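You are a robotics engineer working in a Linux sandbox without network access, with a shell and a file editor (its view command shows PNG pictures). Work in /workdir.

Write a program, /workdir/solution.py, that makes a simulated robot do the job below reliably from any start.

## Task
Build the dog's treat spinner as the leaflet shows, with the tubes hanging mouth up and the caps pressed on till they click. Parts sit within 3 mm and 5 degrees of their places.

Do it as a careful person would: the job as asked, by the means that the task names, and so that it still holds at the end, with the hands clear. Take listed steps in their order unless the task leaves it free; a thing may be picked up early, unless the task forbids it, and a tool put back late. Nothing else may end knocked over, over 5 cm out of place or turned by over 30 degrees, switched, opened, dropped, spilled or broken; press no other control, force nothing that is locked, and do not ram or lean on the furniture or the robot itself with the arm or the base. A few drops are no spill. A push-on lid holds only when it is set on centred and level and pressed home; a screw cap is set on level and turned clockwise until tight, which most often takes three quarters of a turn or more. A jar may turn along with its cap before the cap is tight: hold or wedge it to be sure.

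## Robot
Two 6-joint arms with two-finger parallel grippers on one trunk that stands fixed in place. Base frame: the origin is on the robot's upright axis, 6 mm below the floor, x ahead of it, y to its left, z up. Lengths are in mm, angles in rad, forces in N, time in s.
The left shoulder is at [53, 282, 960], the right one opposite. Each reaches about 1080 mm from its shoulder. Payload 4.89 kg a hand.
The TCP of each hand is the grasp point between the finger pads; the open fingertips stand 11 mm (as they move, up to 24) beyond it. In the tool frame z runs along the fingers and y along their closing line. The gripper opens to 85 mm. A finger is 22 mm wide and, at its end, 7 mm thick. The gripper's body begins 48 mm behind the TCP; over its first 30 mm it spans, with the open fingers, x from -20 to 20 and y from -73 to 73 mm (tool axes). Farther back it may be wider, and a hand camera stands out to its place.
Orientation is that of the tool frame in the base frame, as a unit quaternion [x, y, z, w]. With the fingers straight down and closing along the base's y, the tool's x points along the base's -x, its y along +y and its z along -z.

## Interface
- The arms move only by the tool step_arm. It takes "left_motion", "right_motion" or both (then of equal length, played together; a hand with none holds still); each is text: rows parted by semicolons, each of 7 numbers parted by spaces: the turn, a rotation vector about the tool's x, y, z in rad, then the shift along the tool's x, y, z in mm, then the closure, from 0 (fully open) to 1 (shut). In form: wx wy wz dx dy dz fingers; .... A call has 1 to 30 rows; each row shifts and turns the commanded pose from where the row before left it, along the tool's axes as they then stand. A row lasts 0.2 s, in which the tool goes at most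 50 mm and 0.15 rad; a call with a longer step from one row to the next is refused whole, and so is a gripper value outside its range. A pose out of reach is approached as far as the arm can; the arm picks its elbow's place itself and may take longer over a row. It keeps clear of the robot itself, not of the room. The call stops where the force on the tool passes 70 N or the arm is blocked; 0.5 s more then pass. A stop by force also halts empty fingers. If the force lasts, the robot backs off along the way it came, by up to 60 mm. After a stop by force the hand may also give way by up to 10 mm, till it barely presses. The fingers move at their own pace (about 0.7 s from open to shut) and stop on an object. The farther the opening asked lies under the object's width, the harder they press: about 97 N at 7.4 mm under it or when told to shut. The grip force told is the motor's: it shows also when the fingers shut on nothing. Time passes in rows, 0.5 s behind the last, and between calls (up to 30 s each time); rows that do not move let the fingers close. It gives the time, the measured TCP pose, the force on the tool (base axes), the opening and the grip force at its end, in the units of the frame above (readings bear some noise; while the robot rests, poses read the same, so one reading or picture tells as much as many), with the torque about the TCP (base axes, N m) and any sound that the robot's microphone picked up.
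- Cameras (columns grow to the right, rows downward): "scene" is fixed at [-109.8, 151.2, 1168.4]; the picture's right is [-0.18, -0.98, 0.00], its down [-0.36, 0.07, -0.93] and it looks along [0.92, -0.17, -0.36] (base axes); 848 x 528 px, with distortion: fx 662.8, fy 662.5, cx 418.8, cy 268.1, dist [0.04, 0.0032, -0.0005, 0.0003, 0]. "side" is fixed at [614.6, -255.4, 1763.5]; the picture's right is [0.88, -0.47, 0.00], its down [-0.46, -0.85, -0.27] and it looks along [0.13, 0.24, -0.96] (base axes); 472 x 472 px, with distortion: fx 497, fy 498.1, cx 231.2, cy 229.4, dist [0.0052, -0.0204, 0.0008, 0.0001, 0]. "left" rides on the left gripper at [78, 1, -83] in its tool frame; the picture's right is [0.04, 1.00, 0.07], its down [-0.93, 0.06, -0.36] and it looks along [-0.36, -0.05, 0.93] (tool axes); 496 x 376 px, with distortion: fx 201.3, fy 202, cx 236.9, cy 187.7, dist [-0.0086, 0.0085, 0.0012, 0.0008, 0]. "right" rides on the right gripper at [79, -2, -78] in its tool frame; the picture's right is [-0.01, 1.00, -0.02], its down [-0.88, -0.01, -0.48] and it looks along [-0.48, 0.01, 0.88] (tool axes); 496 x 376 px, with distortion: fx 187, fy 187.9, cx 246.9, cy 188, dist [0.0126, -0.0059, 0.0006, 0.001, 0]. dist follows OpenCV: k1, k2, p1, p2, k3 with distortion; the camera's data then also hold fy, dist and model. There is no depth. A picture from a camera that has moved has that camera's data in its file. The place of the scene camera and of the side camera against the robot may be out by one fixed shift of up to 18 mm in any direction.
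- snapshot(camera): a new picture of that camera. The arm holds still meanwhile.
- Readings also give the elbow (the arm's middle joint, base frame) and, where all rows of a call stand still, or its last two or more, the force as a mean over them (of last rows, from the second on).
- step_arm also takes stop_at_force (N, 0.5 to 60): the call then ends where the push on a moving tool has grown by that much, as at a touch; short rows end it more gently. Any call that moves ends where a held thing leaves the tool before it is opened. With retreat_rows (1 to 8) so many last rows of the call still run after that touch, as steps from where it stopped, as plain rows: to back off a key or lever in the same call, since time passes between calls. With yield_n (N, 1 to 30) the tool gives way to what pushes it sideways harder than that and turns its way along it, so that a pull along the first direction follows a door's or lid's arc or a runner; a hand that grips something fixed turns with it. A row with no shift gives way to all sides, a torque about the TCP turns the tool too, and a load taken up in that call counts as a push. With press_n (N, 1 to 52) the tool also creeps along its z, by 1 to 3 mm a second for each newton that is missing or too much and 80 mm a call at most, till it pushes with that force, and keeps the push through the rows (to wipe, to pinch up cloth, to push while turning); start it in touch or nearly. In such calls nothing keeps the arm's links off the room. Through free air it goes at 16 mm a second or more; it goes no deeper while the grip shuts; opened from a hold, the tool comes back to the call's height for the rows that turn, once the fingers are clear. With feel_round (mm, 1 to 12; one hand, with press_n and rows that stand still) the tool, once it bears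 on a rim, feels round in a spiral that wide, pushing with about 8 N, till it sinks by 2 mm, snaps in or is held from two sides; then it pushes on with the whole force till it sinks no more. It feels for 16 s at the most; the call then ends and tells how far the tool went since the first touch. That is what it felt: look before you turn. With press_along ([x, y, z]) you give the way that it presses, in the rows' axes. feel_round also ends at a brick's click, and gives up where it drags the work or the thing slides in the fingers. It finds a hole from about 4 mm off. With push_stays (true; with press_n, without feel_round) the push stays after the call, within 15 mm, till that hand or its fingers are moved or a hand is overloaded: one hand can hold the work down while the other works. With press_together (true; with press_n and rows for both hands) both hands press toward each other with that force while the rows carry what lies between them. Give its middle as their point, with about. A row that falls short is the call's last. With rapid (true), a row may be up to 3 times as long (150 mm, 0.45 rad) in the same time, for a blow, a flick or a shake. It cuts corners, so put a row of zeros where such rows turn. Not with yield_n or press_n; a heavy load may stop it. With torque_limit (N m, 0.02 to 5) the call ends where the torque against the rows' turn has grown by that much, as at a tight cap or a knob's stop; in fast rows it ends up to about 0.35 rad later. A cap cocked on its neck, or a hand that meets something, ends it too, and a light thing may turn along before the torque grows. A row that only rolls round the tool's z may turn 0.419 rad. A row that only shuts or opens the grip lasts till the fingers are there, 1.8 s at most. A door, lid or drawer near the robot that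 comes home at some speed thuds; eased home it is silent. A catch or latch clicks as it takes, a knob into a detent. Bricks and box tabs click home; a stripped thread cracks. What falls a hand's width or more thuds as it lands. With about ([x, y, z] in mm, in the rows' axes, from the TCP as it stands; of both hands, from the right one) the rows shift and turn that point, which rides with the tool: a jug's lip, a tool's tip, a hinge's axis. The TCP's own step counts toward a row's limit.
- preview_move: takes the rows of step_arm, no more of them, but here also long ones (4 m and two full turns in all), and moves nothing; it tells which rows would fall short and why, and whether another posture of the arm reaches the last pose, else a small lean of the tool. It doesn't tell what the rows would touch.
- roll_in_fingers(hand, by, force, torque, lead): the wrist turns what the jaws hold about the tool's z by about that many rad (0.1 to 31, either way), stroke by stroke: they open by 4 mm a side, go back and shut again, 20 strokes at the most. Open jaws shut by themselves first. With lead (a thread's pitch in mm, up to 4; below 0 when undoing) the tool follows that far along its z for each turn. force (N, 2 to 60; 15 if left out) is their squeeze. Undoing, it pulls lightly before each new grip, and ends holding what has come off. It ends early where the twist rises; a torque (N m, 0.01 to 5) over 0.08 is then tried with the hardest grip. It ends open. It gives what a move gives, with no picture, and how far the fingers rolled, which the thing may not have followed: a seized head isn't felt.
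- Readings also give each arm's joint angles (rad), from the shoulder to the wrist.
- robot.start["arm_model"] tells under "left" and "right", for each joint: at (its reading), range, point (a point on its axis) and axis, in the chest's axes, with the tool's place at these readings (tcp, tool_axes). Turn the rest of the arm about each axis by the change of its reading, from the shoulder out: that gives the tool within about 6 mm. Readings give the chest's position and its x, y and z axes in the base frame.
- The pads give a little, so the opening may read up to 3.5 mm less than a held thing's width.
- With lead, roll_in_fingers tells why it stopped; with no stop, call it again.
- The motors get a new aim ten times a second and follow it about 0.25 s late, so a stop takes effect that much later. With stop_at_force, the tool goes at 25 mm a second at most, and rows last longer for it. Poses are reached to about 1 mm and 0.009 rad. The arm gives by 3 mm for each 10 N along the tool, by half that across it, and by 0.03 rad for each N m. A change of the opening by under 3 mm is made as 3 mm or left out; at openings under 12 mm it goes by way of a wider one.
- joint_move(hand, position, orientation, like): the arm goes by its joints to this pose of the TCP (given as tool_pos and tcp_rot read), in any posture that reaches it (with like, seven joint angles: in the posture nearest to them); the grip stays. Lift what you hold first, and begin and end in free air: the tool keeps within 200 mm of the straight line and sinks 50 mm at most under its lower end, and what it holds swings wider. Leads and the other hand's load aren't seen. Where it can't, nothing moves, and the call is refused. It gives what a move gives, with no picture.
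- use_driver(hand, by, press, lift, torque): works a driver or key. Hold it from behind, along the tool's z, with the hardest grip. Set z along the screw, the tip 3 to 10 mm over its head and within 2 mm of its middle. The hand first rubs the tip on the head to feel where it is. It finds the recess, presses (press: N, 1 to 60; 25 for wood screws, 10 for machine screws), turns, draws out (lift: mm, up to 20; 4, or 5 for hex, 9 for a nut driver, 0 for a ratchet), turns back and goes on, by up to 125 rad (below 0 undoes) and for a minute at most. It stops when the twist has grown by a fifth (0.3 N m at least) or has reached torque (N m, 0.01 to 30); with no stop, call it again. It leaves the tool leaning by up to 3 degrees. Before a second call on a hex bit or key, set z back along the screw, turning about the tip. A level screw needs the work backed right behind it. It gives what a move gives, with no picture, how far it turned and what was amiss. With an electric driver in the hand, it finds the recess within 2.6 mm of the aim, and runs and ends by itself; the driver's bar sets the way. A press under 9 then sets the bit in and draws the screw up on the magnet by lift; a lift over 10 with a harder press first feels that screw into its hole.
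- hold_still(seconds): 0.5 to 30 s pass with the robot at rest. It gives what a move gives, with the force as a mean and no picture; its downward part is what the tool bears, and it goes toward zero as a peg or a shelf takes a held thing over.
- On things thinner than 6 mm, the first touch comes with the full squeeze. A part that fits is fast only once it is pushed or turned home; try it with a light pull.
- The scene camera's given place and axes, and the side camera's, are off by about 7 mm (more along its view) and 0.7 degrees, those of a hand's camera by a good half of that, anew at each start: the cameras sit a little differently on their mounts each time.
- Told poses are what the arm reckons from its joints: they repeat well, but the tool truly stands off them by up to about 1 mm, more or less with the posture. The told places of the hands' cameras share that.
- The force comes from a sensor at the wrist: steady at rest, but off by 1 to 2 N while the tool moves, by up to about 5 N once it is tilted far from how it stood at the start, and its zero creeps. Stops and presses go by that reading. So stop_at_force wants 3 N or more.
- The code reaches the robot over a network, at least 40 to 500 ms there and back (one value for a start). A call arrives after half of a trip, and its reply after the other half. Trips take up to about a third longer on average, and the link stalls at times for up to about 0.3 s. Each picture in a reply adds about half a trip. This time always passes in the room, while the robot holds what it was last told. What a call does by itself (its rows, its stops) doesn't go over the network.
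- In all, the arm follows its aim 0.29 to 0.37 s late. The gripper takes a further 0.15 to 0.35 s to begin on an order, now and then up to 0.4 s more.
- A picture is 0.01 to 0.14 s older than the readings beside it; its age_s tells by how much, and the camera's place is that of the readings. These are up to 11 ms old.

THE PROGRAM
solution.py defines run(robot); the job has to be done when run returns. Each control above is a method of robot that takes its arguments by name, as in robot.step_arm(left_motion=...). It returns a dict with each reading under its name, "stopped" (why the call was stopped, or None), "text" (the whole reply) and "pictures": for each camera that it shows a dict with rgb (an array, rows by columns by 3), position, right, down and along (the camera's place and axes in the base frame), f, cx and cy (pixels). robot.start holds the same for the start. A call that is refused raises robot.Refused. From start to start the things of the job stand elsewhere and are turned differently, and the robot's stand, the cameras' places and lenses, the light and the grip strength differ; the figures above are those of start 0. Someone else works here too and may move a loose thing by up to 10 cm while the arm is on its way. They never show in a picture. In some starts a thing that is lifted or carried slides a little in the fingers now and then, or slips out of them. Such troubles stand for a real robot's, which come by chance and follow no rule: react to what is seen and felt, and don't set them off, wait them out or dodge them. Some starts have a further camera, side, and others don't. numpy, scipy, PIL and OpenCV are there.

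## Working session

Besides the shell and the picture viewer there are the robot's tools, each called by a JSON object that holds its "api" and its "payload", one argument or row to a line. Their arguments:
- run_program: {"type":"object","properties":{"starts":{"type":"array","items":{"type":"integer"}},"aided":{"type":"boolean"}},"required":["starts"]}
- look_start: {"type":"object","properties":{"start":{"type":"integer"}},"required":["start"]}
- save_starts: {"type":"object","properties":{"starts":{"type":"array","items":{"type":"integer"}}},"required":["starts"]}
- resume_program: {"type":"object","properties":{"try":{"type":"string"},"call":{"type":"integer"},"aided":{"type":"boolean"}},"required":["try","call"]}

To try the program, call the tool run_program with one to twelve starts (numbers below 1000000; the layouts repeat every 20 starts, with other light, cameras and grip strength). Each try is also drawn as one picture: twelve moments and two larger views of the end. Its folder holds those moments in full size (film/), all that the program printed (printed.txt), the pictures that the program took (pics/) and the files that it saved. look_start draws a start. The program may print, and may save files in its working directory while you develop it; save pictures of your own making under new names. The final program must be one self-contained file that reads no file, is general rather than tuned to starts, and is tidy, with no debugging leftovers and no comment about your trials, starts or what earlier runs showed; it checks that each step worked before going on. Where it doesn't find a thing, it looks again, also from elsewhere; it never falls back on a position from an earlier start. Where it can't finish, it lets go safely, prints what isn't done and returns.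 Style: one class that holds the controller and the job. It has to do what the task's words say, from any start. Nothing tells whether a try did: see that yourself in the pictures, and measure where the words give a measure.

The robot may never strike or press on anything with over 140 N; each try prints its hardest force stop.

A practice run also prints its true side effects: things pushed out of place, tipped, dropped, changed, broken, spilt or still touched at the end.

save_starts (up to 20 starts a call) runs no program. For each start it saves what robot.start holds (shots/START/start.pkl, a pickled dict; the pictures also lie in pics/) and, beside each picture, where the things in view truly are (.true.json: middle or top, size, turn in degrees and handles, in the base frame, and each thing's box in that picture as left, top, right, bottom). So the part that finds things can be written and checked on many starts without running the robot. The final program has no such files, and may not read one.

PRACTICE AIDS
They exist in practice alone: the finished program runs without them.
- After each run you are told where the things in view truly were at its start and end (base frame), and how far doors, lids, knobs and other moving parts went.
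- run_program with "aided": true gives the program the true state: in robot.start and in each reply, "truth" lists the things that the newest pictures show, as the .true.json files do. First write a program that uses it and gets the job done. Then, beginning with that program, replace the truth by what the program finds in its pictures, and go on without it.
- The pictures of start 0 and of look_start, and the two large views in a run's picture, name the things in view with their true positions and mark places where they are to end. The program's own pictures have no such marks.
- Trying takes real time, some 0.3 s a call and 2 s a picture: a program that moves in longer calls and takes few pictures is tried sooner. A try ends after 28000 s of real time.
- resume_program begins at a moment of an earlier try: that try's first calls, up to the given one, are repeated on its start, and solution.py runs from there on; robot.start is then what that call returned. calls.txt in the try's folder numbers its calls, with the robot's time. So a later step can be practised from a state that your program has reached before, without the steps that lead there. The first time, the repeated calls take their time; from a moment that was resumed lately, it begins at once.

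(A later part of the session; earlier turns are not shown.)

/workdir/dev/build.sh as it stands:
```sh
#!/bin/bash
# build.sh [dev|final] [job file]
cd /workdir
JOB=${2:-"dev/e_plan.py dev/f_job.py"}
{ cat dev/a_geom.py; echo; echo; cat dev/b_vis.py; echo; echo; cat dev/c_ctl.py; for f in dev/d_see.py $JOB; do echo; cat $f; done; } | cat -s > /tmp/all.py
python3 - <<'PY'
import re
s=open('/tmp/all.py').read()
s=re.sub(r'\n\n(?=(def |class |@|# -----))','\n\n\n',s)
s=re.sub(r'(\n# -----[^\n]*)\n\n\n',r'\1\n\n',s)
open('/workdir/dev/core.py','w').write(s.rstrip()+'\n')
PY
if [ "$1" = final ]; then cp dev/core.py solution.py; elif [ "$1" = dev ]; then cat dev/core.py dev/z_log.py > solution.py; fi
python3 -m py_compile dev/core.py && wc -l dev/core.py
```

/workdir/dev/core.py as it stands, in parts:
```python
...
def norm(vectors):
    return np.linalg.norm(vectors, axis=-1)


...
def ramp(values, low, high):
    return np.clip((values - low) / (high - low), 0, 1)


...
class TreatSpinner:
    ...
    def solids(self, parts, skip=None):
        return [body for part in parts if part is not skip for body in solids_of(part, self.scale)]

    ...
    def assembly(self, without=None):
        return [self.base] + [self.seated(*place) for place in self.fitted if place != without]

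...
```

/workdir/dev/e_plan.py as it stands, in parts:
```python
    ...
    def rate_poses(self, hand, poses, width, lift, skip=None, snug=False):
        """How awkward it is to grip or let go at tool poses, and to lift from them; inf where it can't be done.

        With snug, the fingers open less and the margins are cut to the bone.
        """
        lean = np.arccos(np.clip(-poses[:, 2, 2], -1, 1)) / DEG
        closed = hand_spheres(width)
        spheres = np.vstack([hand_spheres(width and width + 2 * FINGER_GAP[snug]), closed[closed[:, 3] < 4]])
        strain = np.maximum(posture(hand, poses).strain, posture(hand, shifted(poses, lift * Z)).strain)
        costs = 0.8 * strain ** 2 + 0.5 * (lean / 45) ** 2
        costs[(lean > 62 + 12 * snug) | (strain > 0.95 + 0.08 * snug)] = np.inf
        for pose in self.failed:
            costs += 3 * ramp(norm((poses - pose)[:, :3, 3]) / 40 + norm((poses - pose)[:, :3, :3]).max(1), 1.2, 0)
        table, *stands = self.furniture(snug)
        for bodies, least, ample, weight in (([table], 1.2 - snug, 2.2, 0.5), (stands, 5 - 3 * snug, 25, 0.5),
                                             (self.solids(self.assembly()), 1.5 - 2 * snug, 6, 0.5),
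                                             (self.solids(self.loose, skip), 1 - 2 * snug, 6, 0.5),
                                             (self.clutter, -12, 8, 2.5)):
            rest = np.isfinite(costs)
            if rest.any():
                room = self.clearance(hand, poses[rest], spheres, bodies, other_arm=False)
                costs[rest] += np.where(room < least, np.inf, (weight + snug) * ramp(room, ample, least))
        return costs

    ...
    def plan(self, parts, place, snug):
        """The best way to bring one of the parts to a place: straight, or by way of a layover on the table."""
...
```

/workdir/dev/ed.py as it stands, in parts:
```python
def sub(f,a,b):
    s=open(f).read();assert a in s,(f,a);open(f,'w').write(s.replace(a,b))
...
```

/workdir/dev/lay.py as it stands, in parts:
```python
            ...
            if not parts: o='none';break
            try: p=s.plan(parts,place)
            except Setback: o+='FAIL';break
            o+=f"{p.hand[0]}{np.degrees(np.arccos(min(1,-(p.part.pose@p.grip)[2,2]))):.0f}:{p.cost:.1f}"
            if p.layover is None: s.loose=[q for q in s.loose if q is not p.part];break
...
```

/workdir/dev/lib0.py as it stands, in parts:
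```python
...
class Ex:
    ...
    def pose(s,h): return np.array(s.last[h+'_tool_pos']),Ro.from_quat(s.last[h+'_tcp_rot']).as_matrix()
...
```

```bash
cd /workdir/dev; cat b_vis.py
```

```text
# ---------------------------------------------------------------------------- the parts' shapes

def make_part(kind, pose, colour=None):
    return Record(kind=kind, pose=pose, colour=colour or ("green" if kind == "cap" else "wood"))


def sheet_of(leaflet):
    """The frame of the leaflet's sheet: x to the right, y up the page."""
    return leaflet @ make_pose(SHEET_FOOT * Y, turn(SHEET_SLOPE * X))


def solids_of(part, scale):
    half = SIZE[part.kind] * scale / 2
    if part.kind != "tube":
        return [solid(part.pose, half)]
    axle = part.pose @ make_pose(PIN_HEIGHT * scale * Z, turn(90 * DEG * Y))
    return [solid(part.pose, half, True), solid(axle, scale * np.array([BOSS_RADIUS, BOSS_RADIUS, BOSS_REACH]), True),
            solid(axle, scale * np.array([PIN_RADIUS, PIN_RADIUS, PIN_REACH]), True)]


def part_spheres(kind, pose, scale):
    """Rows of x, y, z and radius that fill a part at a pose."""
    rows = {"post": [(0, y, z, 9) for y in (-9.5, 9.5) for z in np.linspace(-46, 46, 7)],
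            "tube": [(0, 0, z, 23) for z in (-18, 0, 18)] + [(x, 0, PIN_HEIGHT, 4.5) for x in (-34, -27, 27, 34)]
            + [(17 * np.cos(a), 17 * np.sin(a), -35, 6) for a in np.arange(6) * 60 * DEG],
            "cap": [(x, y, 0, 9) for x in (-4, 4) for y in (-13, 0, 13)]}[kind]
    rows = scale * np.array(rows, float)
    return np.column_stack([carry(pose, rows[:, :3]), rows[:, 3]])


def resting_pose(kind, face, spot, yaw, scale):
    """The pose of a part that rests on a spot with the given face uppermost."""
    along = X if face[2] else Z
    return make_pose(spot + np.abs(face) @ SIZE[kind] * scale * Z / 2, turn(yaw * Z) @ [along, np.cross(face, along), face])


@lru_cache(maxsize=None)
def grips_of(kind, scale):
    """The ways to hold a part: tool poses in its frame, with the width and the drawback of each."""
    yaws = {"post": {0: 0, 90: 0.8}, "cap": {0: 0, 90: 0.3},
            "tube": {yaw: min(abs(yaw), 45) / 100 for yaw in range(-75, 91, 15)}}[kind]
    heights = {"post": {47: 1.5, 38: 0.1, 25: 0, 0: 0.4, -30: 0.8, -47: 2}, "cap": {5: 1.5, 0: 0, -5: 1.5},
               "tube": {22: 0, 0: 0.6, -16: 0.8, -32: 2}}[kind]
    depths = (10,) if kind == "tube" else (6, 3, 0.5, -1.5)
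    bodies = solids_of(make_part(kind, np.eye(4)), scale)
    poses, widths, costs = [], [], []
    for yaw in yaws:
        width = SIZE[kind][0 if yaw == 90 else 1] * scale
        spheres = hand_spheres(width + 1)
        for height, depth, angle, sign in product(heights, depths, range(0, 360, 10), (1, -1)):
            closing = sign * turn(yaw * DEG * Z) @ Y
            approach = turn(angle * DEG * closing) @ -Z
            pose = make_pose(height * scale * Z + (depth - fingertip(width)) * approach,
                             np.array([np.cross(closing, approach), closing, approach]).T)
            if all(np.all(distance_to(body, carry(pose, spheres[:, :3])) > spheres[:, 3]) for body in bodies):
                poses.append(pose)
                widths.append(width)
                costs.append(yaws[yaw] + heights[height] + 0.05 * (10 - depth))
    return Record(poses=np.array(poses), widths=np.array(widths), costs=np.array(costs))


def way_out(kind, scale, poses, grips, opening):
    """For grips on a part at poses: the room that the open fingers have, and how far they draw back before rising."""
    spheres, bodies = hand_spheres(opening), solids_of(make_part(kind, np.eye(4)), scale)
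    spheres = spheres[spheres[:, 3] < 15]
    points = spheres[:, :3] @ grips[:, :3, :3].transpose(0, 2, 1) + grips[:, None, :3, 3]
    room, back = np.full(len(grips), -np.inf), np.zeros(len(grips))
    for distance in (0, 20, 40):
        rest = np.flatnonzero(room < 2.5)
        steps = [(d, 0) for d in range(0, distance, 7)] + [(distance, rise) for rise in range(0, 66, 6)]
        way = points[rest] + [rise * poses[rest, None, 2, :3] - d * grips[rest, None, :3, 2] for d, rise in steps]
        least = np.min([distance_to(body, way) - spheres[:, 3] for body in bodies], (0, 1, 3))
        better = least > room[rest] + 0.5
        room[rest[better]], back[rest[better]] = least[better], distance
    return room, back


def straight_edge(middle, half, face_a, face_b):
    """Samples of an edge: point, direction, and the way across each of its two faces."""
    count = int(np.clip(norm(half) / 1.5, 3, 10) + norm(half) / 12)
    return [(middle + t * half, half / norm(half), face_a, face_b)
            for t in np.linspace(-1, 1, count) * (1 - 2.2 / norm(half))]


def round_edge(middle, axis, radius, inward, depth, count):
    """Samples of a rim; its flat face reaches inward from it, and its wall down the axis."""
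    first = np.cross(axis, Y)
    spokes = [np.cos(a) * first + np.sin(a) * Y for a in np.arange(count) * 2 * np.pi / count]
    return [(middle + radius * spoke, np.cross(axis, spoke), -inward * spoke, -depth * axis) for spoke in spokes]


def hole_edges(middle, half_a, half_b, depth, land):
    """Samples of the rim of a rectangular hole."""
    return [sample for a, b in ((half_a, half_b), (half_b, half_a)) for sign in (-1, 1)
            for sample in straight_edge(middle + sign * a, b, sign * a / norm(a) * land, depth)]


@lru_cache(maxsize=None)
def fixed_edges(kind):
    """The samples of a part's edges at scale 1."""
    half = np.diag(SIZE[kind] / 2)
    if kind == "tube":
        radius, wall = RIM_RADIUS, RIM_RADIUS - BORE_RADIUS
        samples = round_edge(half[2], Z, radius, wall, 80, 40) + round_edge(half[2], Z, BORE_RADIUS, -wall, 30, 32)
        samples += round_edge(Z - half[2], -Z, half[0, 0] - 0.2, radius, 80, 32)
        for end in (X, -X):
            samples += round_edge(PIN_HEIGHT * Z + BOSS_REACH * end, end, BOSS_RADIUS, 16, 8, 16)
        return np.array(samples)
    samples = [sample for a, b, c in (half, half[[1, 2, 0]], half[[2, 0, 1]]) for i, j in product((-1, 1), repeat=2)
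               for sample in straight_edge(i * b + j * c, a, -2 * i * b, -2 * j * c)]
    if kind == "base":
        for k in range(4):
            samples += hole_edges(half[2] + (k - 1.5) * PITCH * X, SOCKET * X / 2, SOCKET * Y / 2, -60 * Z, 20)
    elif kind == "cap":
        samples += hole_edges(-half[2], half[0] - CAP_WALL * X, half[1] - CAP_WALL * Y, CAP_OVERLAP * Z, CAP_WALL)
    else:
        samples = [s for s in samples if abs(s[0][1]) > SLOT_WIDTH / 2 + 1.5 or s[0][2] < 0]
        for face in (-half[0], half[0]):
            samples += straight_edge(face + half[2] - SLOT_DEPTH * Z, SLOT_WIDTH / 2 * Y, -30 * Z, -2 * face)
            for side in (-Y, Y):
                samples += straight_edge(face + half[2] + (SLOT_WIDTH * side - SLOT_DEPTH * Z) / 2,
                                         SLOT_DEPTH / 2 * Z, 13 * side, -2 * face)
    return np.array(samples)


def outline_edges(eye, middle, half, radius):
    """Samples of the two lines along which the eye sees a cylinder end."""
    axis = half / norm(half)
    toward = eye - middle - (eye - middle) @ axis * axis
    if norm(toward) < 1.5 * radius:
        return []
    near, toward = radius / norm(toward), toward / norm(toward)
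    samples = []
    for sign in (-1, 1):
        spoke = near * toward + sign * np.sqrt(1 - near ** 2) * np.cross(axis, toward)
        away = sign * np.cross(axis, spoke)
        samples += straight_edge(middle + radius * spoke, half, -radius * (spoke + away), radius * (away - spoke))
    return samples


def edges_of(part, scale, eye):
    """A part's edge samples in the base frame, and which of them belong to its steel pins."""
    samples, steel = fixed_edges(part.kind), []
    if part.kind == "tube":
        eye = carry(inverse(part.pose), eye) / scale
        plastic = outline_edges(eye, 0 * Z, SIZE["tube"] * Z / 2, SIZE["tube"][0] / 2)
        for end in (X, -X):
            plastic += outline_edges(eye, PIN_HEIGHT * Z + (BOSS_REACH - 3.5) * end, 4 * end, BOSS_RADIUS)
            steel += outline_edges(eye, PIN_HEIGHT * Z + (PIN_REACH - 4) * end, 5 * end, PIN_RADIUS)
            steel += round_edge(PIN_HEIGHT * Z + PIN_REACH * end, end, PIN_RADIUS, 8, 8, 8)
        samples = np.array([*samples, *plastic, *steel])
    samples = scale * samples @ part.pose[:3, :3].T
    samples[:, 0] += part.pose[:3, 3]
    return samples, np.arange(len(samples)) >= len(samples) - len(steel)


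# ---------------------------------------------------------------------------- pictures

def ramp(values, low, high):
    return np.clip((values - low) / (high - low), 0, 1)


def project(view, points):
    """The pixels of points; those behind the camera or far to its side land outside the picture."""
    local = (points - view.pose[:3, 3]) @ view.pose[:3, :3]
    depth = np.maximum(local[..., 2], 1e-3)
    x, y = np.clip(local[..., 0] / depth, -2, 2), np.clip(local[..., 1] / depth, -2, 2)
    k1, k2, p1, p2, k3 = view.dist
    r2 = x * x + y * y
    gain = 1 + np.clip(r2 * (k1 + r2 * (k2 + r2 * k3)), -0.25, 0.25)
    return np.stack([view.focal[0] * (x * gain + 2 * p1 * x * y + p2 * (r2 + 2 * x * x)) + view.centre[0],
                     view.focal[1] * (y * gain + 2 * p2 * x * y + p1 * (r2 + 2 * y * y)) + view.centre[1]], -1)


def sample(image, pixels):
    """An image's values at a list or grid of pixels, 0 outside it."""
    grid = pixels.astype(np.float32).reshape(-1, pixels.shape[-2], 2)
    return cv2.remap(image, grid, None, cv2.INTER_LINEAR).reshape(pixels.shape[:-1] + image.shape[2:])


def make_view(camera, picture):
    told = make_pose(picture["position"], np.array([picture["right"], picture["down"], picture["along"]]).T)
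    return Record(camera=camera, picture=picture, told=told, rgb=picture["rgb"].astype(np.float32) / 255)


def correct_view(view, fix):
    """Sets a view's camera to the told one, corrected in its place, axes, focal length, centre and distortion."""
    picture = view.picture
    view.pose = view.told @ make_pose(fix[:3], turn(fix[3:6]))
    view.focal = np.array([picture["f"], picture.get("fy", picture["f"])]) * (1 + fix[6])
    view.centre = (picture["cx"], picture["cy"]) + fix[7:9]
    view.dist = picture.get("dist", np.zeros(5)) + np.eye(5)[0] * fix[9]


def nearest_views(views, point, count):
    """The views that show a point from closest by."""
    showing = [view for view in views if sample(view.free, project(view, point[None]))[0] > 0.9]
    return sorted(showing, key=lambda view: norm(view.pose[:3, 3] - point))[:count]


def mask_robot(view):
    """Marks where in the picture the robot and its load leave the view free."""
    (centres, radii), (rows, columns) = view.robot, view.rgb.shape[:2]
    u, v = np.meshgrid(np.arange(1.5, columns, 4), np.arange(1.5, rows, 4))
    rays = np.stack([(u - view.centre[0]) / view.focal[0], (v - view.centre[1]) / view.focal[1], 1 + 0 * u], -1)
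    local = (centres - view.pose[:3, 3]) @ view.pose[:3, :3]
    tangent = np.sqrt(np.maximum(norm(local) ** 2 - (radii + 3) ** 2, 1))
    free = (rays / norm(rays)[..., None] @ local.T < tangent).all(-1)
    view.free = cv2.resize(free.astype(np.float32), (columns, rows))


def neutral_colour(view, points=None):
    """The usual colour of the pale things in the picture or at given points of it, if there are enough."""
    if points is None:
        colours = view.rgb[::5, ::5].reshape(-1, 3)
    else:
        pixels = project(view, points)
        colours = sample(view.rgb, pixels)[sample(view.free, pixels) > 0.9]
    top = colours.max(1)
    pale = colours[(top > 0.25) & (top < 0.97) & (colours.min(1) > 0.7 * top)]
    return np.median(pale / pale.mean(1, keepdims=True), 0) if len(pale) > 80 else None


def find_colours(view, neutral):
    """Adds maps from 0 to 1: for the parts' colours, for any strong colour, for pale things and for bare table."""
    smooth = cv2.GaussianBlur(view.rgb, (0, 0), 0.6)
    hue, saturation, value = cv2.split(cv2.cvtColor(smooth / np.float32(neutral), cv2.COLOR_RGB2HSV))
    strong, lit = ramp(saturation, 0.10, 0.23), ramp(value, 0.1, 0.2)
    view.maps = {"any": strong * ramp(saturation * value, 0.025, 0.06), "pale": (1 - strong) * lit,
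                 "bare": ramp(saturation, 0.11, 0.07) * lit}
    for colour, (low, high) in HUES.items():
        off = np.abs((hue - (low + high) / 2 + 180) % 360 - 180) - (high - low) / 2
        view.maps[colour] = view.maps["any"] * ramp(off, 4, -4)
    view.vivid = 2.6 * smooth - 1.6 * smooth.mean(2, keepdims=True)


def grid_over(frame, low, high, step):
    """A grid of points in a frame's x-y plane."""
    x, y = np.meshgrid(np.arange(low[0], high[0], step), np.arange(low[1], high[1], step))
    return carry(frame, np.stack([x, y, 0 * x], -1))


def filled(views, colour, points):
    """From 0 to 1, how well the views agree that a thing of this colour is at the points."""
    pro = con = 0
    for view in views:
        pixels = project(view, points)
        weight = sample(view.free, pixels) * ramp(norm(points - view.pose[:3, 3]), 1000, 400)
        shown = sample(view.maps[colour], pixels)
        pro = pro + weight * shown
        con = con + weight * (sample(view.maps["pale"], pixels) + 0.1 * (1 - shown))
    return pro / (pro + (1 + 0.4 * pro) * con + 0.25)


def silhouette(view, body):
    """The pixels that a solid covers."""
    corners = carry(body.pose, (body.half + 1) * list(product((-1, 1), repeat=3)))
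    points = np.vstack([np.linspace(a, b, 7) for a, b in combinations(corners, 2)])
    points = points[carry(inverse(view.pose), points)[:, 2] > 10]
    mask = np.zeros(view.free.shape, np.uint8)
    if len(points):
        cv2.fillConvexPoly(mask, cv2.convexHull(np.rint(project(view, points)).astype(np.int32)), 1)
    return mask > 0


def unexplained(view, colour, parts, scale):
    """A view's map of a colour without the known parts. The posts' wood is yellower than the base's."""
    shown = view.maps[colour].copy()
    for part in parts:
        covered = silhouette(view, solids_of(part, scale)[0])
        if part.kind == "base" and covered.any():
            red, green, _ = cv2.split(cv2.GaussianBlur(view.rgb, (0, 0), 1) + 0.01)
            tint = np.log(green / red)
            tint = (tint[covered] - np.median(tint[covered])) * (-1 if colour == "red" else 1)
            shown[covered] *= ramp(tint, 0.05, 0.1) if colour == "wood" else ramp(tint, 0.12, 0.24)
        elif part.colour in (colour, "wood"):
            shown[covered] = 0
    return shown


def vote(views, maps, points):
    """The share of the views in whose maps the points are marked."""
    marked = seen = 0
    for view, shown in zip(views, maps):
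        pixels = project(view, points)
        weight = sample(view.free, pixels) * ramp(norm(points - view.pose[:3, 3]), 800, 300)
        marked, seen = marked + weight * sample(shown, pixels), seen + weight
    return marked / (seen + 0.5)


def find_rectangles(fill, grid, size, count, least):
    """Poses at which a rectangle of this size stands out in a map over a grid, the best first."""
    along = grid[0, 1] - grid[0, 0]
    step, heading = norm(along), np.arctan2(along[1], along[0])
    rim = 4 + 2 * step
    reach = int((norm(size) / 2 + rim) / step) + 1
    x, y = np.meshgrid(*[np.arange(-reach, reach + 1) * step] * 2)
    yaws = np.arange(0, 180, 3 if max(size) > 80 else 10) * DEG
    scores = []
    for yaw in yaws:
        outside = np.maximum(np.abs(x * np.cos(yaw) + y * np.sin(yaw)) - size[0] / 2,
                             np.abs(y * np.cos(yaw) - x * np.sin(yaw)) - size[1] / 2)
        inner = ramp(outside, step / 2, -step / 2)
        ring = (1 - inner) * (outside < rim)
        kernel = inner / inner.sum() - ring / ring.sum()
        scores.append(cv2.filter2D(fill.astype(np.float32), -1, kernel, borderType=cv2.BORDER_REPLICATE))
    best, which, poses = np.max(scores, 0), np.argmax(scores, 0), []
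    while len(poses) < count and best.max() > least:
        cell = np.unravel_index(best.argmax(), best.shape)
        poses.append(make_pose(grid[cell], turn((heading + yaws[which[cell]]) * Z)))
        best[(np.abs(carry(inverse(poses[-1]), grid)[..., :2]) < np.add(size, min(size) * 0.6) / 2).all(-1)] = 0
    return poses


def trace_edges(view, part, scale, blockers, reach, masked):
    """Looks across each edge of a part that the view should show, and rates the steps of colour there."""
    eye = view.pose[:3, 3]
    samples, steel = edges_of(part, scale, eye)
    points, _, face_a, face_b = samples.transpose(1, 0, 2)
    shows_a, shows_b = ((points - eye) * face_b).sum(1) > 0, ((points - eye) * face_a).sum(1) > 0
    pixels = project(view, points)
    seen = (shows_a | shows_b) & (pixels > 4).all(1) & (pixels < np.array(view.rgb.shape[1::-1]) - 5).all(1)
    if masked:
        seen &= sample(view.free, pixels) > 0.9
    for body in solids_of(part, scale):
        seen &= ~hides(body, eye, points, -0.4)
    for body in blockers:
        seen &= ~hides(body, eye, points, 0.8)
    if seen.sum() < 2:
        return None
    samples, pixels, steel, shows_a, crease = (a[seen] for a in (samples, pixels, steel, shows_a, shows_a & shows_b))
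    points = samples[:, 0]
    slope = np.stack([project(view, points + 0.5 * axis) - project(view, points - 0.5 * axis) for axis in (X, Y, Z)], 2)
    tangent = (slope @ samples[:, 1, :, None])[..., 0]
    tangent /= norm(tangent)[:, None] + 1e-9
    normal = tangent[:, ::-1] * (1, -1)
    widths = np.einsum("ni,nij,nkj->nk", normal, slope, samples[:, 2:])
    width = np.where(shows_a, widths[:, 0], widths[:, 1])
    normal *= -np.sign(width)[:, None]
    width = np.where(crease, np.abs(widths).min(1), np.abs(width))

    offsets = np.arange(-reach - 2, reach + 2.1, 0.5)
    line = pixels[:, None] + offsets[:, None] * normal[:, None]
    colours = np.mean([sample(view.vivid, line + t * tangent[:, None]) for t in (-1.2, 0, 1.2)], 0)
    step = norm(np.gradient(colours, 0.5, axis=1))
    own = np.where(steel[:, None], 1 - sample(view.maps["any"], line), sample(view.maps[part.colour], line) ** 0.4)
    before, here, after = step[:, 3:-5], step[:, 4:-4], step[:, 5:-3]
    rating = ramp(here / (colours[:, 4:-4].mean(2) + 0.15), 0.02, 0.09) * ((here > before) & (here >= after))
    rating *= own[:, :-8] * np.where(crease[:, None], 0.4 + 0.6 * own[:, 8:], 1 - 0.3 * own[:, 8:])
    places = offsets[4:-4] + 0.25 * np.clip((after - before) / np.maximum(2 * here - before - after, 1e-6), -1, 1)
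    outward = (normal * (pixels - view.centre)).sum(1)
    lens = np.column_stack([outward, normal, outward * norm((pixels - view.centre) / view.focal) ** 2])
    return Record(view=view, points=points, lens=lens, pull=np.einsum("ni,nij->nj", normal, slope), rating=rating,
                  places=places, weight=np.where((width > 0.6) & (width < 3.5), 0.15, 1.0))


def settle(slopes, traces, spread, so_far, search):
    """The change of the unknowns that lays the traced edges on steps of colour, and each edge's support."""
    rating, places, weight = (np.concatenate([getattr(t, name) for t in traces])
                              for name in ("rating", "places", "weight"))
    slopes, rows = slopes * spread, np.arange(len(slopes))
    narrow, wide = (1.6, 1.1, 0.8, 0.7, 0.7), (6, 4.5, 3.2, 2.2, 1.6, 1.1, 0.8, 0.7)
    beginnings = [(np.zeros(len(spread)), narrow)]
    if search:
        soft = ndimage.gaussian_filter1d(ndimage.maximum_filter1d(rating, 5, 1), 3.5, 1) * weight[:, None]
        soft[:, [0, -1]] = 0
        tries, some = np.random.default_rng(0).normal(size=(2000, len(spread))), rows[::len(rows) // 600 + 1]
        tries[::3] *= 0.4
        cells = np.rint(2 * tries @ slopes[some].T).astype(int) + rating.shape[1] // 2
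        best = tries[np.argsort(-soft[some, cells.clip(0, rating.shape[1] - 1)].sum(1))[:4]]
        beginnings += list(product(best, (narrow, wide)))
    peaks = np.argsort(-rating, 1)[:, :8]
    rating, places, results = rating[rows[:, None], peaks], places[rows[:, None], peaks], []
    for change, widths in beginnings:
        for width in widths:
            fitness = rating * np.exp(-0.5 * ((places - (slopes @ change)[:, None]) / width) ** 2)
            chosen = fitness.argmax(1)
            trust = weight * fitness[rows, chosen] / 0.6 ** 2
            change = np.linalg.solve(slopes.T * trust @ slopes + np.eye(len(spread)),
                                     slopes.T * trust @ places[rows, chosen] - so_far)
        results.append((weight @ fitness[rows, chosen] - 0.3 * norm(so_far + change) ** 2, change, fitness[rows, chosen]))
    return max(results, key=lambda result: result[0])[1:]


def fit_edges(views, parts, scale, shift, tilt, blockers=(), axes=np.eye(3), masked=True, grow=0.0, fixes=None):
    """Moves parts as one body so that their edges lie where the views show edges.

    shift and tilt say how far the body may be off along and about the given axes, grow how far its scale
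    may be off. With fixes, the mounts of the cameras are fitted as well. The result holds the first part's
    pose and the share of the edges that the pictures bear out, in all and view by view.
    """
    parts, views = [Record(**vars(part)) for part in parts], [Record(**vars(view)) for view in views]
    cameras, fixes = list(fixes or ()), dict(fixes or {})
    spread = np.array([*shift, *np.multiply(tilt, DEG), grow, *np.tile(CAMERA_DOUBT, len(cameras))])
    so_far = np.concatenate([np.zeros(7), *(fixes[name] / CAMERA_DOUBT for name in cameras)])
    result = Record(pose=parts[0].pose, scale=scale, fixes=fixes, support=0.0, supports=[0.0], count=0, evidence=0)
    bodies = [solids_of(part, scale) for part in parts]
    for reach in (int(np.clip(3.5 * max(shift), 6, 30)), 4, 3):
        middle = parts[0].pose[:3, 3]
        traces = [trace_edges(view, part, scale, list(blockers) + sum(bodies[:i] + bodies[i + 1:], []), reach, masked)
                  for view in views for i, part in enumerate(parts)]
        traces = [trace for trace in traces if trace]
        if not traces:
            return result
        slopes = []
        for trace in traces:
            pull, arm, camera = trace.pull, trace.points - middle, trace.view.pose
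            mount = np.hstack([-pull @ camera[:3, :3], np.cross(pull, trace.points - camera[:3, 3]) @ camera[:3, :3],
                               trace.lens])
            slopes.append(np.hstack([pull @ axes, np.cross(arm, pull) @ axes, (arm * pull).sum(1, keepdims=True)]
                                    + [mount * (name == trace.view.camera) for name in cameras]))
        change, support = settle(np.vstack(slopes), traces, spread, so_far, reach > 4)
        so_far, change = so_far + change, change * spread
        rotation, scale = turn(axes @ change[3:6]), scale * (1 + change[6])
        for part in parts:
            part.pose = make_pose(middle + axes @ change[:3] - rotation @ middle, rotation) @ part.pose
        bodies = [solids_of(part, scale) for part in parts]
        for name, step in zip(cameras, change[7:].reshape(-1, len(CAMERA_DOUBT))):
            fixes[name] = fixes[name] + step
        for view in views if fixes else ():
            correct_view(view, fixes[view.camera])
    weight = np.concatenate([trace.weight for trace in traces])
    owners = np.concatenate([[id(trace.view)] * len(trace.weight) for trace in traces])
    supports = [np.sum((weight * support)[owners == id(v)]) / (np.sum(weight[owners == id(v)]) + 1) for v in views]
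    return Record(pose=parts[0].pose, scale=scale, fixes=fixes, supports=supports, count=weight.sum(),
                  support=weight @ support / (weight.sum() + 1), evidence=weight @ (support - 0.3))


def match_leaflet(views, leaflets, step):
    """For each supposed pose of the leaflet, how well its drawings agree with the views, up to 1."""
    page = np.zeros((300, 420), np.float32)
    for darkness, outline in DRAWINGS:
        cv2.fillPoly(page, [np.array(outline) + (210, 0)], darkness)
    spots = grid_over(np.eye(4), (-204, 12), (205, 236), step).reshape(-1, 3)
    drawn = sample(cv2.GaussianBlur(page, (0, 0), step / 3), spots[:, :2] + (210, 0))
    spots, scores = carry(sheet_of(np.eye(4)), spots), []
    darkness = [cv2.GaussianBlur(1 - view.rgb.min(2), (0, 0), step / 8) for view in views]
    for batch in np.array_split(np.array(leaflets), len(leaflets) * len(spots) // 200000 + 1):
        points = spots @ batch[:, :3, :3].transpose(0, 2, 1) + batch[:, None, :3, 3]
        total, seen_in_all = 0, 0.25 * len(spots)
        for view, dark in zip(views, darkness):
            pixels = project(view, points)
            seen, shown = sample(view.free, pixels) > 0.9, sample(dark, pixels)
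            count = seen.sum(1, keepdims=True) + 1e-6
            a, b = (seen * (c - (c * seen).sum(1, keepdims=True) / count) for c in (drawn, shown))
            total = total + count[:, 0] * (a * b).sum(1) / np.sqrt((a * a).sum(1) * (b * b).sum(1) + 1e-3)
            seen_in_all = seen_in_all + count[:, 0]
        scores.append(total / seen_in_all)
    return np.concatenate(scores)


def refine_leaflet(views, leaflet, rise):
    """The best pose of the leaflet near a given one, whose height may be off by rise, and its match."""
    tries = np.random.default_rng(0).normal(size=(120, 4))
    tries[0] = 0
    for width in (8, 5, 3, 2, 1):
        poses = [leaflet @ make_pose(width * t[:3] * (1, 1, rise / 8), turn(width * t[3] * 0.3 * DEG * Z))
                 for t in tries]
        scores = match_leaflet(views, poses, 7)
        leaflet = poses[scores.argmax()]
    return leaflet, scores.max()


def read_order(view, leaflet):
    """The tubes' colours from left to right in the leaflet's view from above, or None if it isn't clear."""
    patch = grid_over(np.eye(4), (-2, -4), (3, 5), 2).reshape(-1, 3)
    row = PLAN_MIDDLE + np.arange(-3, 4)[:, None, None] * PLAN_PITCH / 2 * X + patch
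    best, order = 0.5, None
    for slide in grid_over(np.eye(4), (-8, -8), (9, 9), 2).reshape(-1, 3):
        pixels = project(view, carry(sheet_of(leaflet), row + slide))
        share = {colour: sample(view.maps[colour], pixels).mean(1) for colour in (*TUBE_COLOURS, "green")}
        for colours in permutations(TUBE_COLOURS):
            score = min(share["green"][::2].mean(), *(share[c][2 * i + 1] for i, c in enumerate(colours)))
            if score > best:
                best, order = score, colours
    return order
```

```bash
cd /workdir/dev; cat ed.py; cat mc.py; python3 - <<'E'
from ed import *
sub('e_plan.py','''            costs += 3 * ramp(norm((poses - pose)[:, :3, 3]) / 40 + norm((poses - pose)[:, :3, :3]).max(1), 1.2, 0)
''','''            askew = np.maximum(norm((poses - pose)[:, :3, 2]), norm(np.cross(poses[:, :3, 1], pose[:3, 1])))
            costs += 3 * ramp(norm((poses - pose)[:, :3, 3]) / 50 + askew, 1.4, 0)
''')
sub('e_plan.py','(self.solids(self.assembly()), 1.5 - 2 * snug, 6, 0.5)','(self.solids(self.assembly()), 1.5 - 1.5 * snug, 6, 0.5 + snug)')
sub('lay.py','''            try: p=s.plan(parts,place)
            except Setback: o+='FAIL';break
''','''            p=s.plan(parts,place,False) or s.plan(parts,place,True)
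            if not p: o+='FAIL';break
            o+='S'*p.snug
''')
E
./build.sh dev; export OMP_NUM_THREADS=1; (python3 lay.py "range(0,10)" > /tmp/l0.txt 2>&1 &  python3 lay.py "range(10,20)" > /tmp/l1.txt 2>&1; wait); cat /tmp/l0.txt /tmp/l1.txt
```

```text
def sub(f,a,b):
    s=open(f).read();assert a in s,(f,a);open(f,'w').write(s.replace(a,b))
def cut(f,a,b,new):
    s=open(f).read();i=s.index(a);j=s.index(b,i+1) if b else len(s);open(f,'w').write(s[:i]+new+s[j:])
from lay import *
import copy
LAY={}
def case(seed):
    R=np.random.default_rng(seed);k=seed%20
    if k not in LAY: LAY[k]=layout(k);LAY[k].robot=None;LAY[k].readings={a:b for a,b in LAY[k].readings.items() if a!='pictures'}
    s=copy.deepcopy(LAY[k]);P=s.places();n=R.integers(11);place=P[n]
    for p in P[:n+1]:
        w=s.seated(*p);c=[q for q in s.loose if (q.kind,q.colour)==(w.kind,w.colour)]
        if not c: return None
        part=c[R.integers(len(c))];s.loose=[q for q in s.loose if q is not part]
    s.fitted=P[:n];kind=part.kind
    o=part.pose[:3,3]+max(0,R.uniform(-.5,.5))*(s.seat(*place)-part.pose)[:3,3];o[2]=s.table
    d=R.normal(size=3)*(1,1,0)*{'post':55,'tube':140,'cap':90}[kind]
    F=FACES[kind];face=F[R.choice(len(F),p={'post':[.43,.43,.07,.07,0,0],'tube':[.06,.45,.45,.04],'cap':[.3,.17,.17,.03,.03,.3]}[kind])]
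    y=R.uniform(0,6.3);sp=make_pose(0,turn(R.choice([-29,29,10])*DEG*Z*(kind=='tube' and not face[2])))
    bodies=s.solids(s.loose+s.assembly())+s.clutter+[s.furniture()[1]]+[block(s.leaflet,(u-1.5,-93,0),(u+1.5,90,200)) for u in (310,566,730)]+[block(s.leaflet,(228,55,0),(1500,90,200))]
    pose=None
    for t in np.linspace(0,1,60):
        q=resting_pose(kind,face,o+t*d,y,s.scale)@sp;b=part_spheres(kind,q,s.scale)
        if min((distance_to(x,b[:,:3])-b[:,3]).min() for x in bodies)>1.5: pose=q
        elif pose is not None: break
    if pose is None: return None
    part.pose=pose;s.loose.append(part);return s,part,place,face
def solve(s,part,place):
    o=''
    for n in range(7):
        p=s.plan([part],place,False) or s.plan([part],place,True)
        if not p:
            try: h,a,d=s.plan_push(part)
            except Setback: return o+'FAIL'
            part.pose=shifted(part.pose,d);o+=f'push{(d@s.leaflet[:3,:2]).round()}>';continue
        o+=f"{p.hand[0]}{p.cost:.0f}"+'s'*p.snug
        if p.layover is None: return o
        part.pose=p.layover;o+='>'
    return o+'LOOP'
if __name__=='__main__':
    tot={}
    for seed in eval(sys.argv[1]):
        c=case(seed)
        if not c: continue
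        s,part,place,face=c;uv=carry(inverse(s.leaflet),part.pose[:3,3])[:2].round();t=time.time();xy=part.pose[:2,3].round()
        b=carry(inverse(s.base.pose),part.pose[:3,3])[:2].round()
        o='OFF' if uv[1]<-470 or uv[0]<s.table_end else solve(s,part,place)
        key=(part.kind,o[-4:] if o[-1] in 'FLP' else o.count('>'));tot[key]=tot.get(key,0)+1
        if o[-1] in 'LP' or len(sys.argv)>2: print(seed,place,face.astype(int),'uv',uv,'xy',xy,'b',b,o,round(time.time()-t),flush=True)
    print(sorted(tot.items(),key=str))
1675 dev/core.py
0 r30:1.6 r0:2.8>r40:1.6 r30:2.5 r0:2.8>r40:1.6 r30:0.7 r10:0.2 r20:0.4 l0:0.5 l0:0.5 l0:0.5 r10:1.0 10s
1 l30:1.6 l30:2.2 l30:2.0 l30:2.2 r20:0.5 r10:0.0 r10:0.0 l0:0.5 l0:0.5 r0:0.5 l0:0.5 4s
2 l40:1.5 l30:2.1 l0:3.1>l40:1.5 l20:4.5>r50:2.4 r10:0.0 r10:0.0 r10:0.0 l0:0.6 r0:0.5 r0:0.5 l30:1.7 8s
3 l30:2.3 l30:2.6 l10:3.4>l40:2.0 l10:3.7>l40:2.2 r20:2.0>l30:0.7 l30:0.8 r30:0.7 l20:1.6 l30:1.9 r30:2.0 r20:1.3 5s
4 l30:1.6 l30:1.6 l0:2.8>l40:1.6 l0:2.8>l40:1.6 r20:0.5 r20:0.4 r10:0.3 l0:0.5 l0:0.6 r0:0.8 r0:0.6 6s
5 l40:1.6 l30:1.6 l0:2.8>l40:1.6 l0:2.8>l40:1.6 l40:1.0 r30:1.0 r30:0.7 l0:0.5 l0:0.7 l20:0.9 l30:1.4 5s
6 l40:1.6 l40:1.6 l0:2.8>l40:1.6 l0:2.8>l40:1.6 r10:0.0 r10:0.0 r10:0.0 l0:0.5 l0:0.5 l0:0.5 r0:0.5 7s
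7 l0:2.8>r40:1.6 l0:2.9>r40:1.7 l10:3.4>l30:2.0 l10:3.7>l50:2.3 r20:0.4 r20:0.2 r10:0.0 r20:1.4 r20:0.9 r0:0.6 r0:0.5 10s
8 l40:1.6 l40:1.6 l30:1.7 l0:2.8>l40:1.6 r10:0.1 l10:0.0 r10:0.1 l0:0.5 l0:0.5 l0:0.5 r0:0.6 5s
9 l30:1.6 l30:1.6 l0:2.8>l40:1.6 l0:2.9>l40:1.7 r10:0.0 r10:0.2 r10:0.0 l0:0.5 r0:0.5 r0:0.5 r0:0.5 8s
10 l40:1.6 l30:1.7 l30:2.5 l10:3.0>l40:1.6 r20:0.4 r10:0.1 r10:0.0 l0:0.5 l0:0.5 r0:0.6 r0:0.5 6s
11 l40:1.5 l30:1.6 l30:2.4 l0:2.7>l40:1.5 r20:0.5 r10:0.2 r10:0.0 l0:0.5 l0:0.6 r0:0.6 r0:0.5 6s
12 l30:1.6 l30:1.6 l30:2.4 l0:2.8>l40:1.6 r10:0.0 r10:0.1 r10:0.5 l0:0.5 r0:0.5 r0:0.5 r0:0.5 8s
13 l40:1.6 l30:1.6 l30:2.1 l30:2.4 l10:0.2 r10:0.1 l10:0.0 l0:0.5 l0:0.5 l0:0.5 l0:0.5 4s
14 l30:2.1 l30:1.9 l0:2.8>l40:1.5 l10:2.9>l40:1.5 l30:0.5 l30:0.9 r30:0.8 l20:0.9 l20:1.2 l30:1.9 r30:1.8 5s
15 l40:1.6 l30:1.7 l30:2.6 l0:2.8>l40:1.6 r10:0.1 l10:0.0 r10:0.0 l0:0.5 l0:0.5 l0:0.5 r0:2.4>r0:0.5 8s
16 l40:1.6 l40:1.6 l0:2.8>l40:1.6 l10:3.0>l40:1.6 l30:0.4 r20:0.2 r10:0.1 l0:0.5 l0:0.5 r0:0.7 r0:0.5 6s
17 l30:1.6 l0:2.7>l40:1.5 l30:2.3 l10:2.9>l40:1.5 r10:0.2 r10:0.0 r10:0.1 l0:0.5 l0:0.5 l0:0.5 r0:0.5 9s
18 l40:1.5 l30:1.6 l0:2.7>l40:1.5 l0:2.9>l40:1.5 r20:1.7 r10:0.1 r10:0.0 l0:0.5 l0:0.5 r0:0.5 r0:0.5 7s
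19 l40:1.5 l30:2.1 l30:2.2 l30:2.3 l10:0.0 r10:0.1 r10:0.0 l0:0.5 l0:0.5 r0:0.5 r10:2.2>r0:0.5 4s
```

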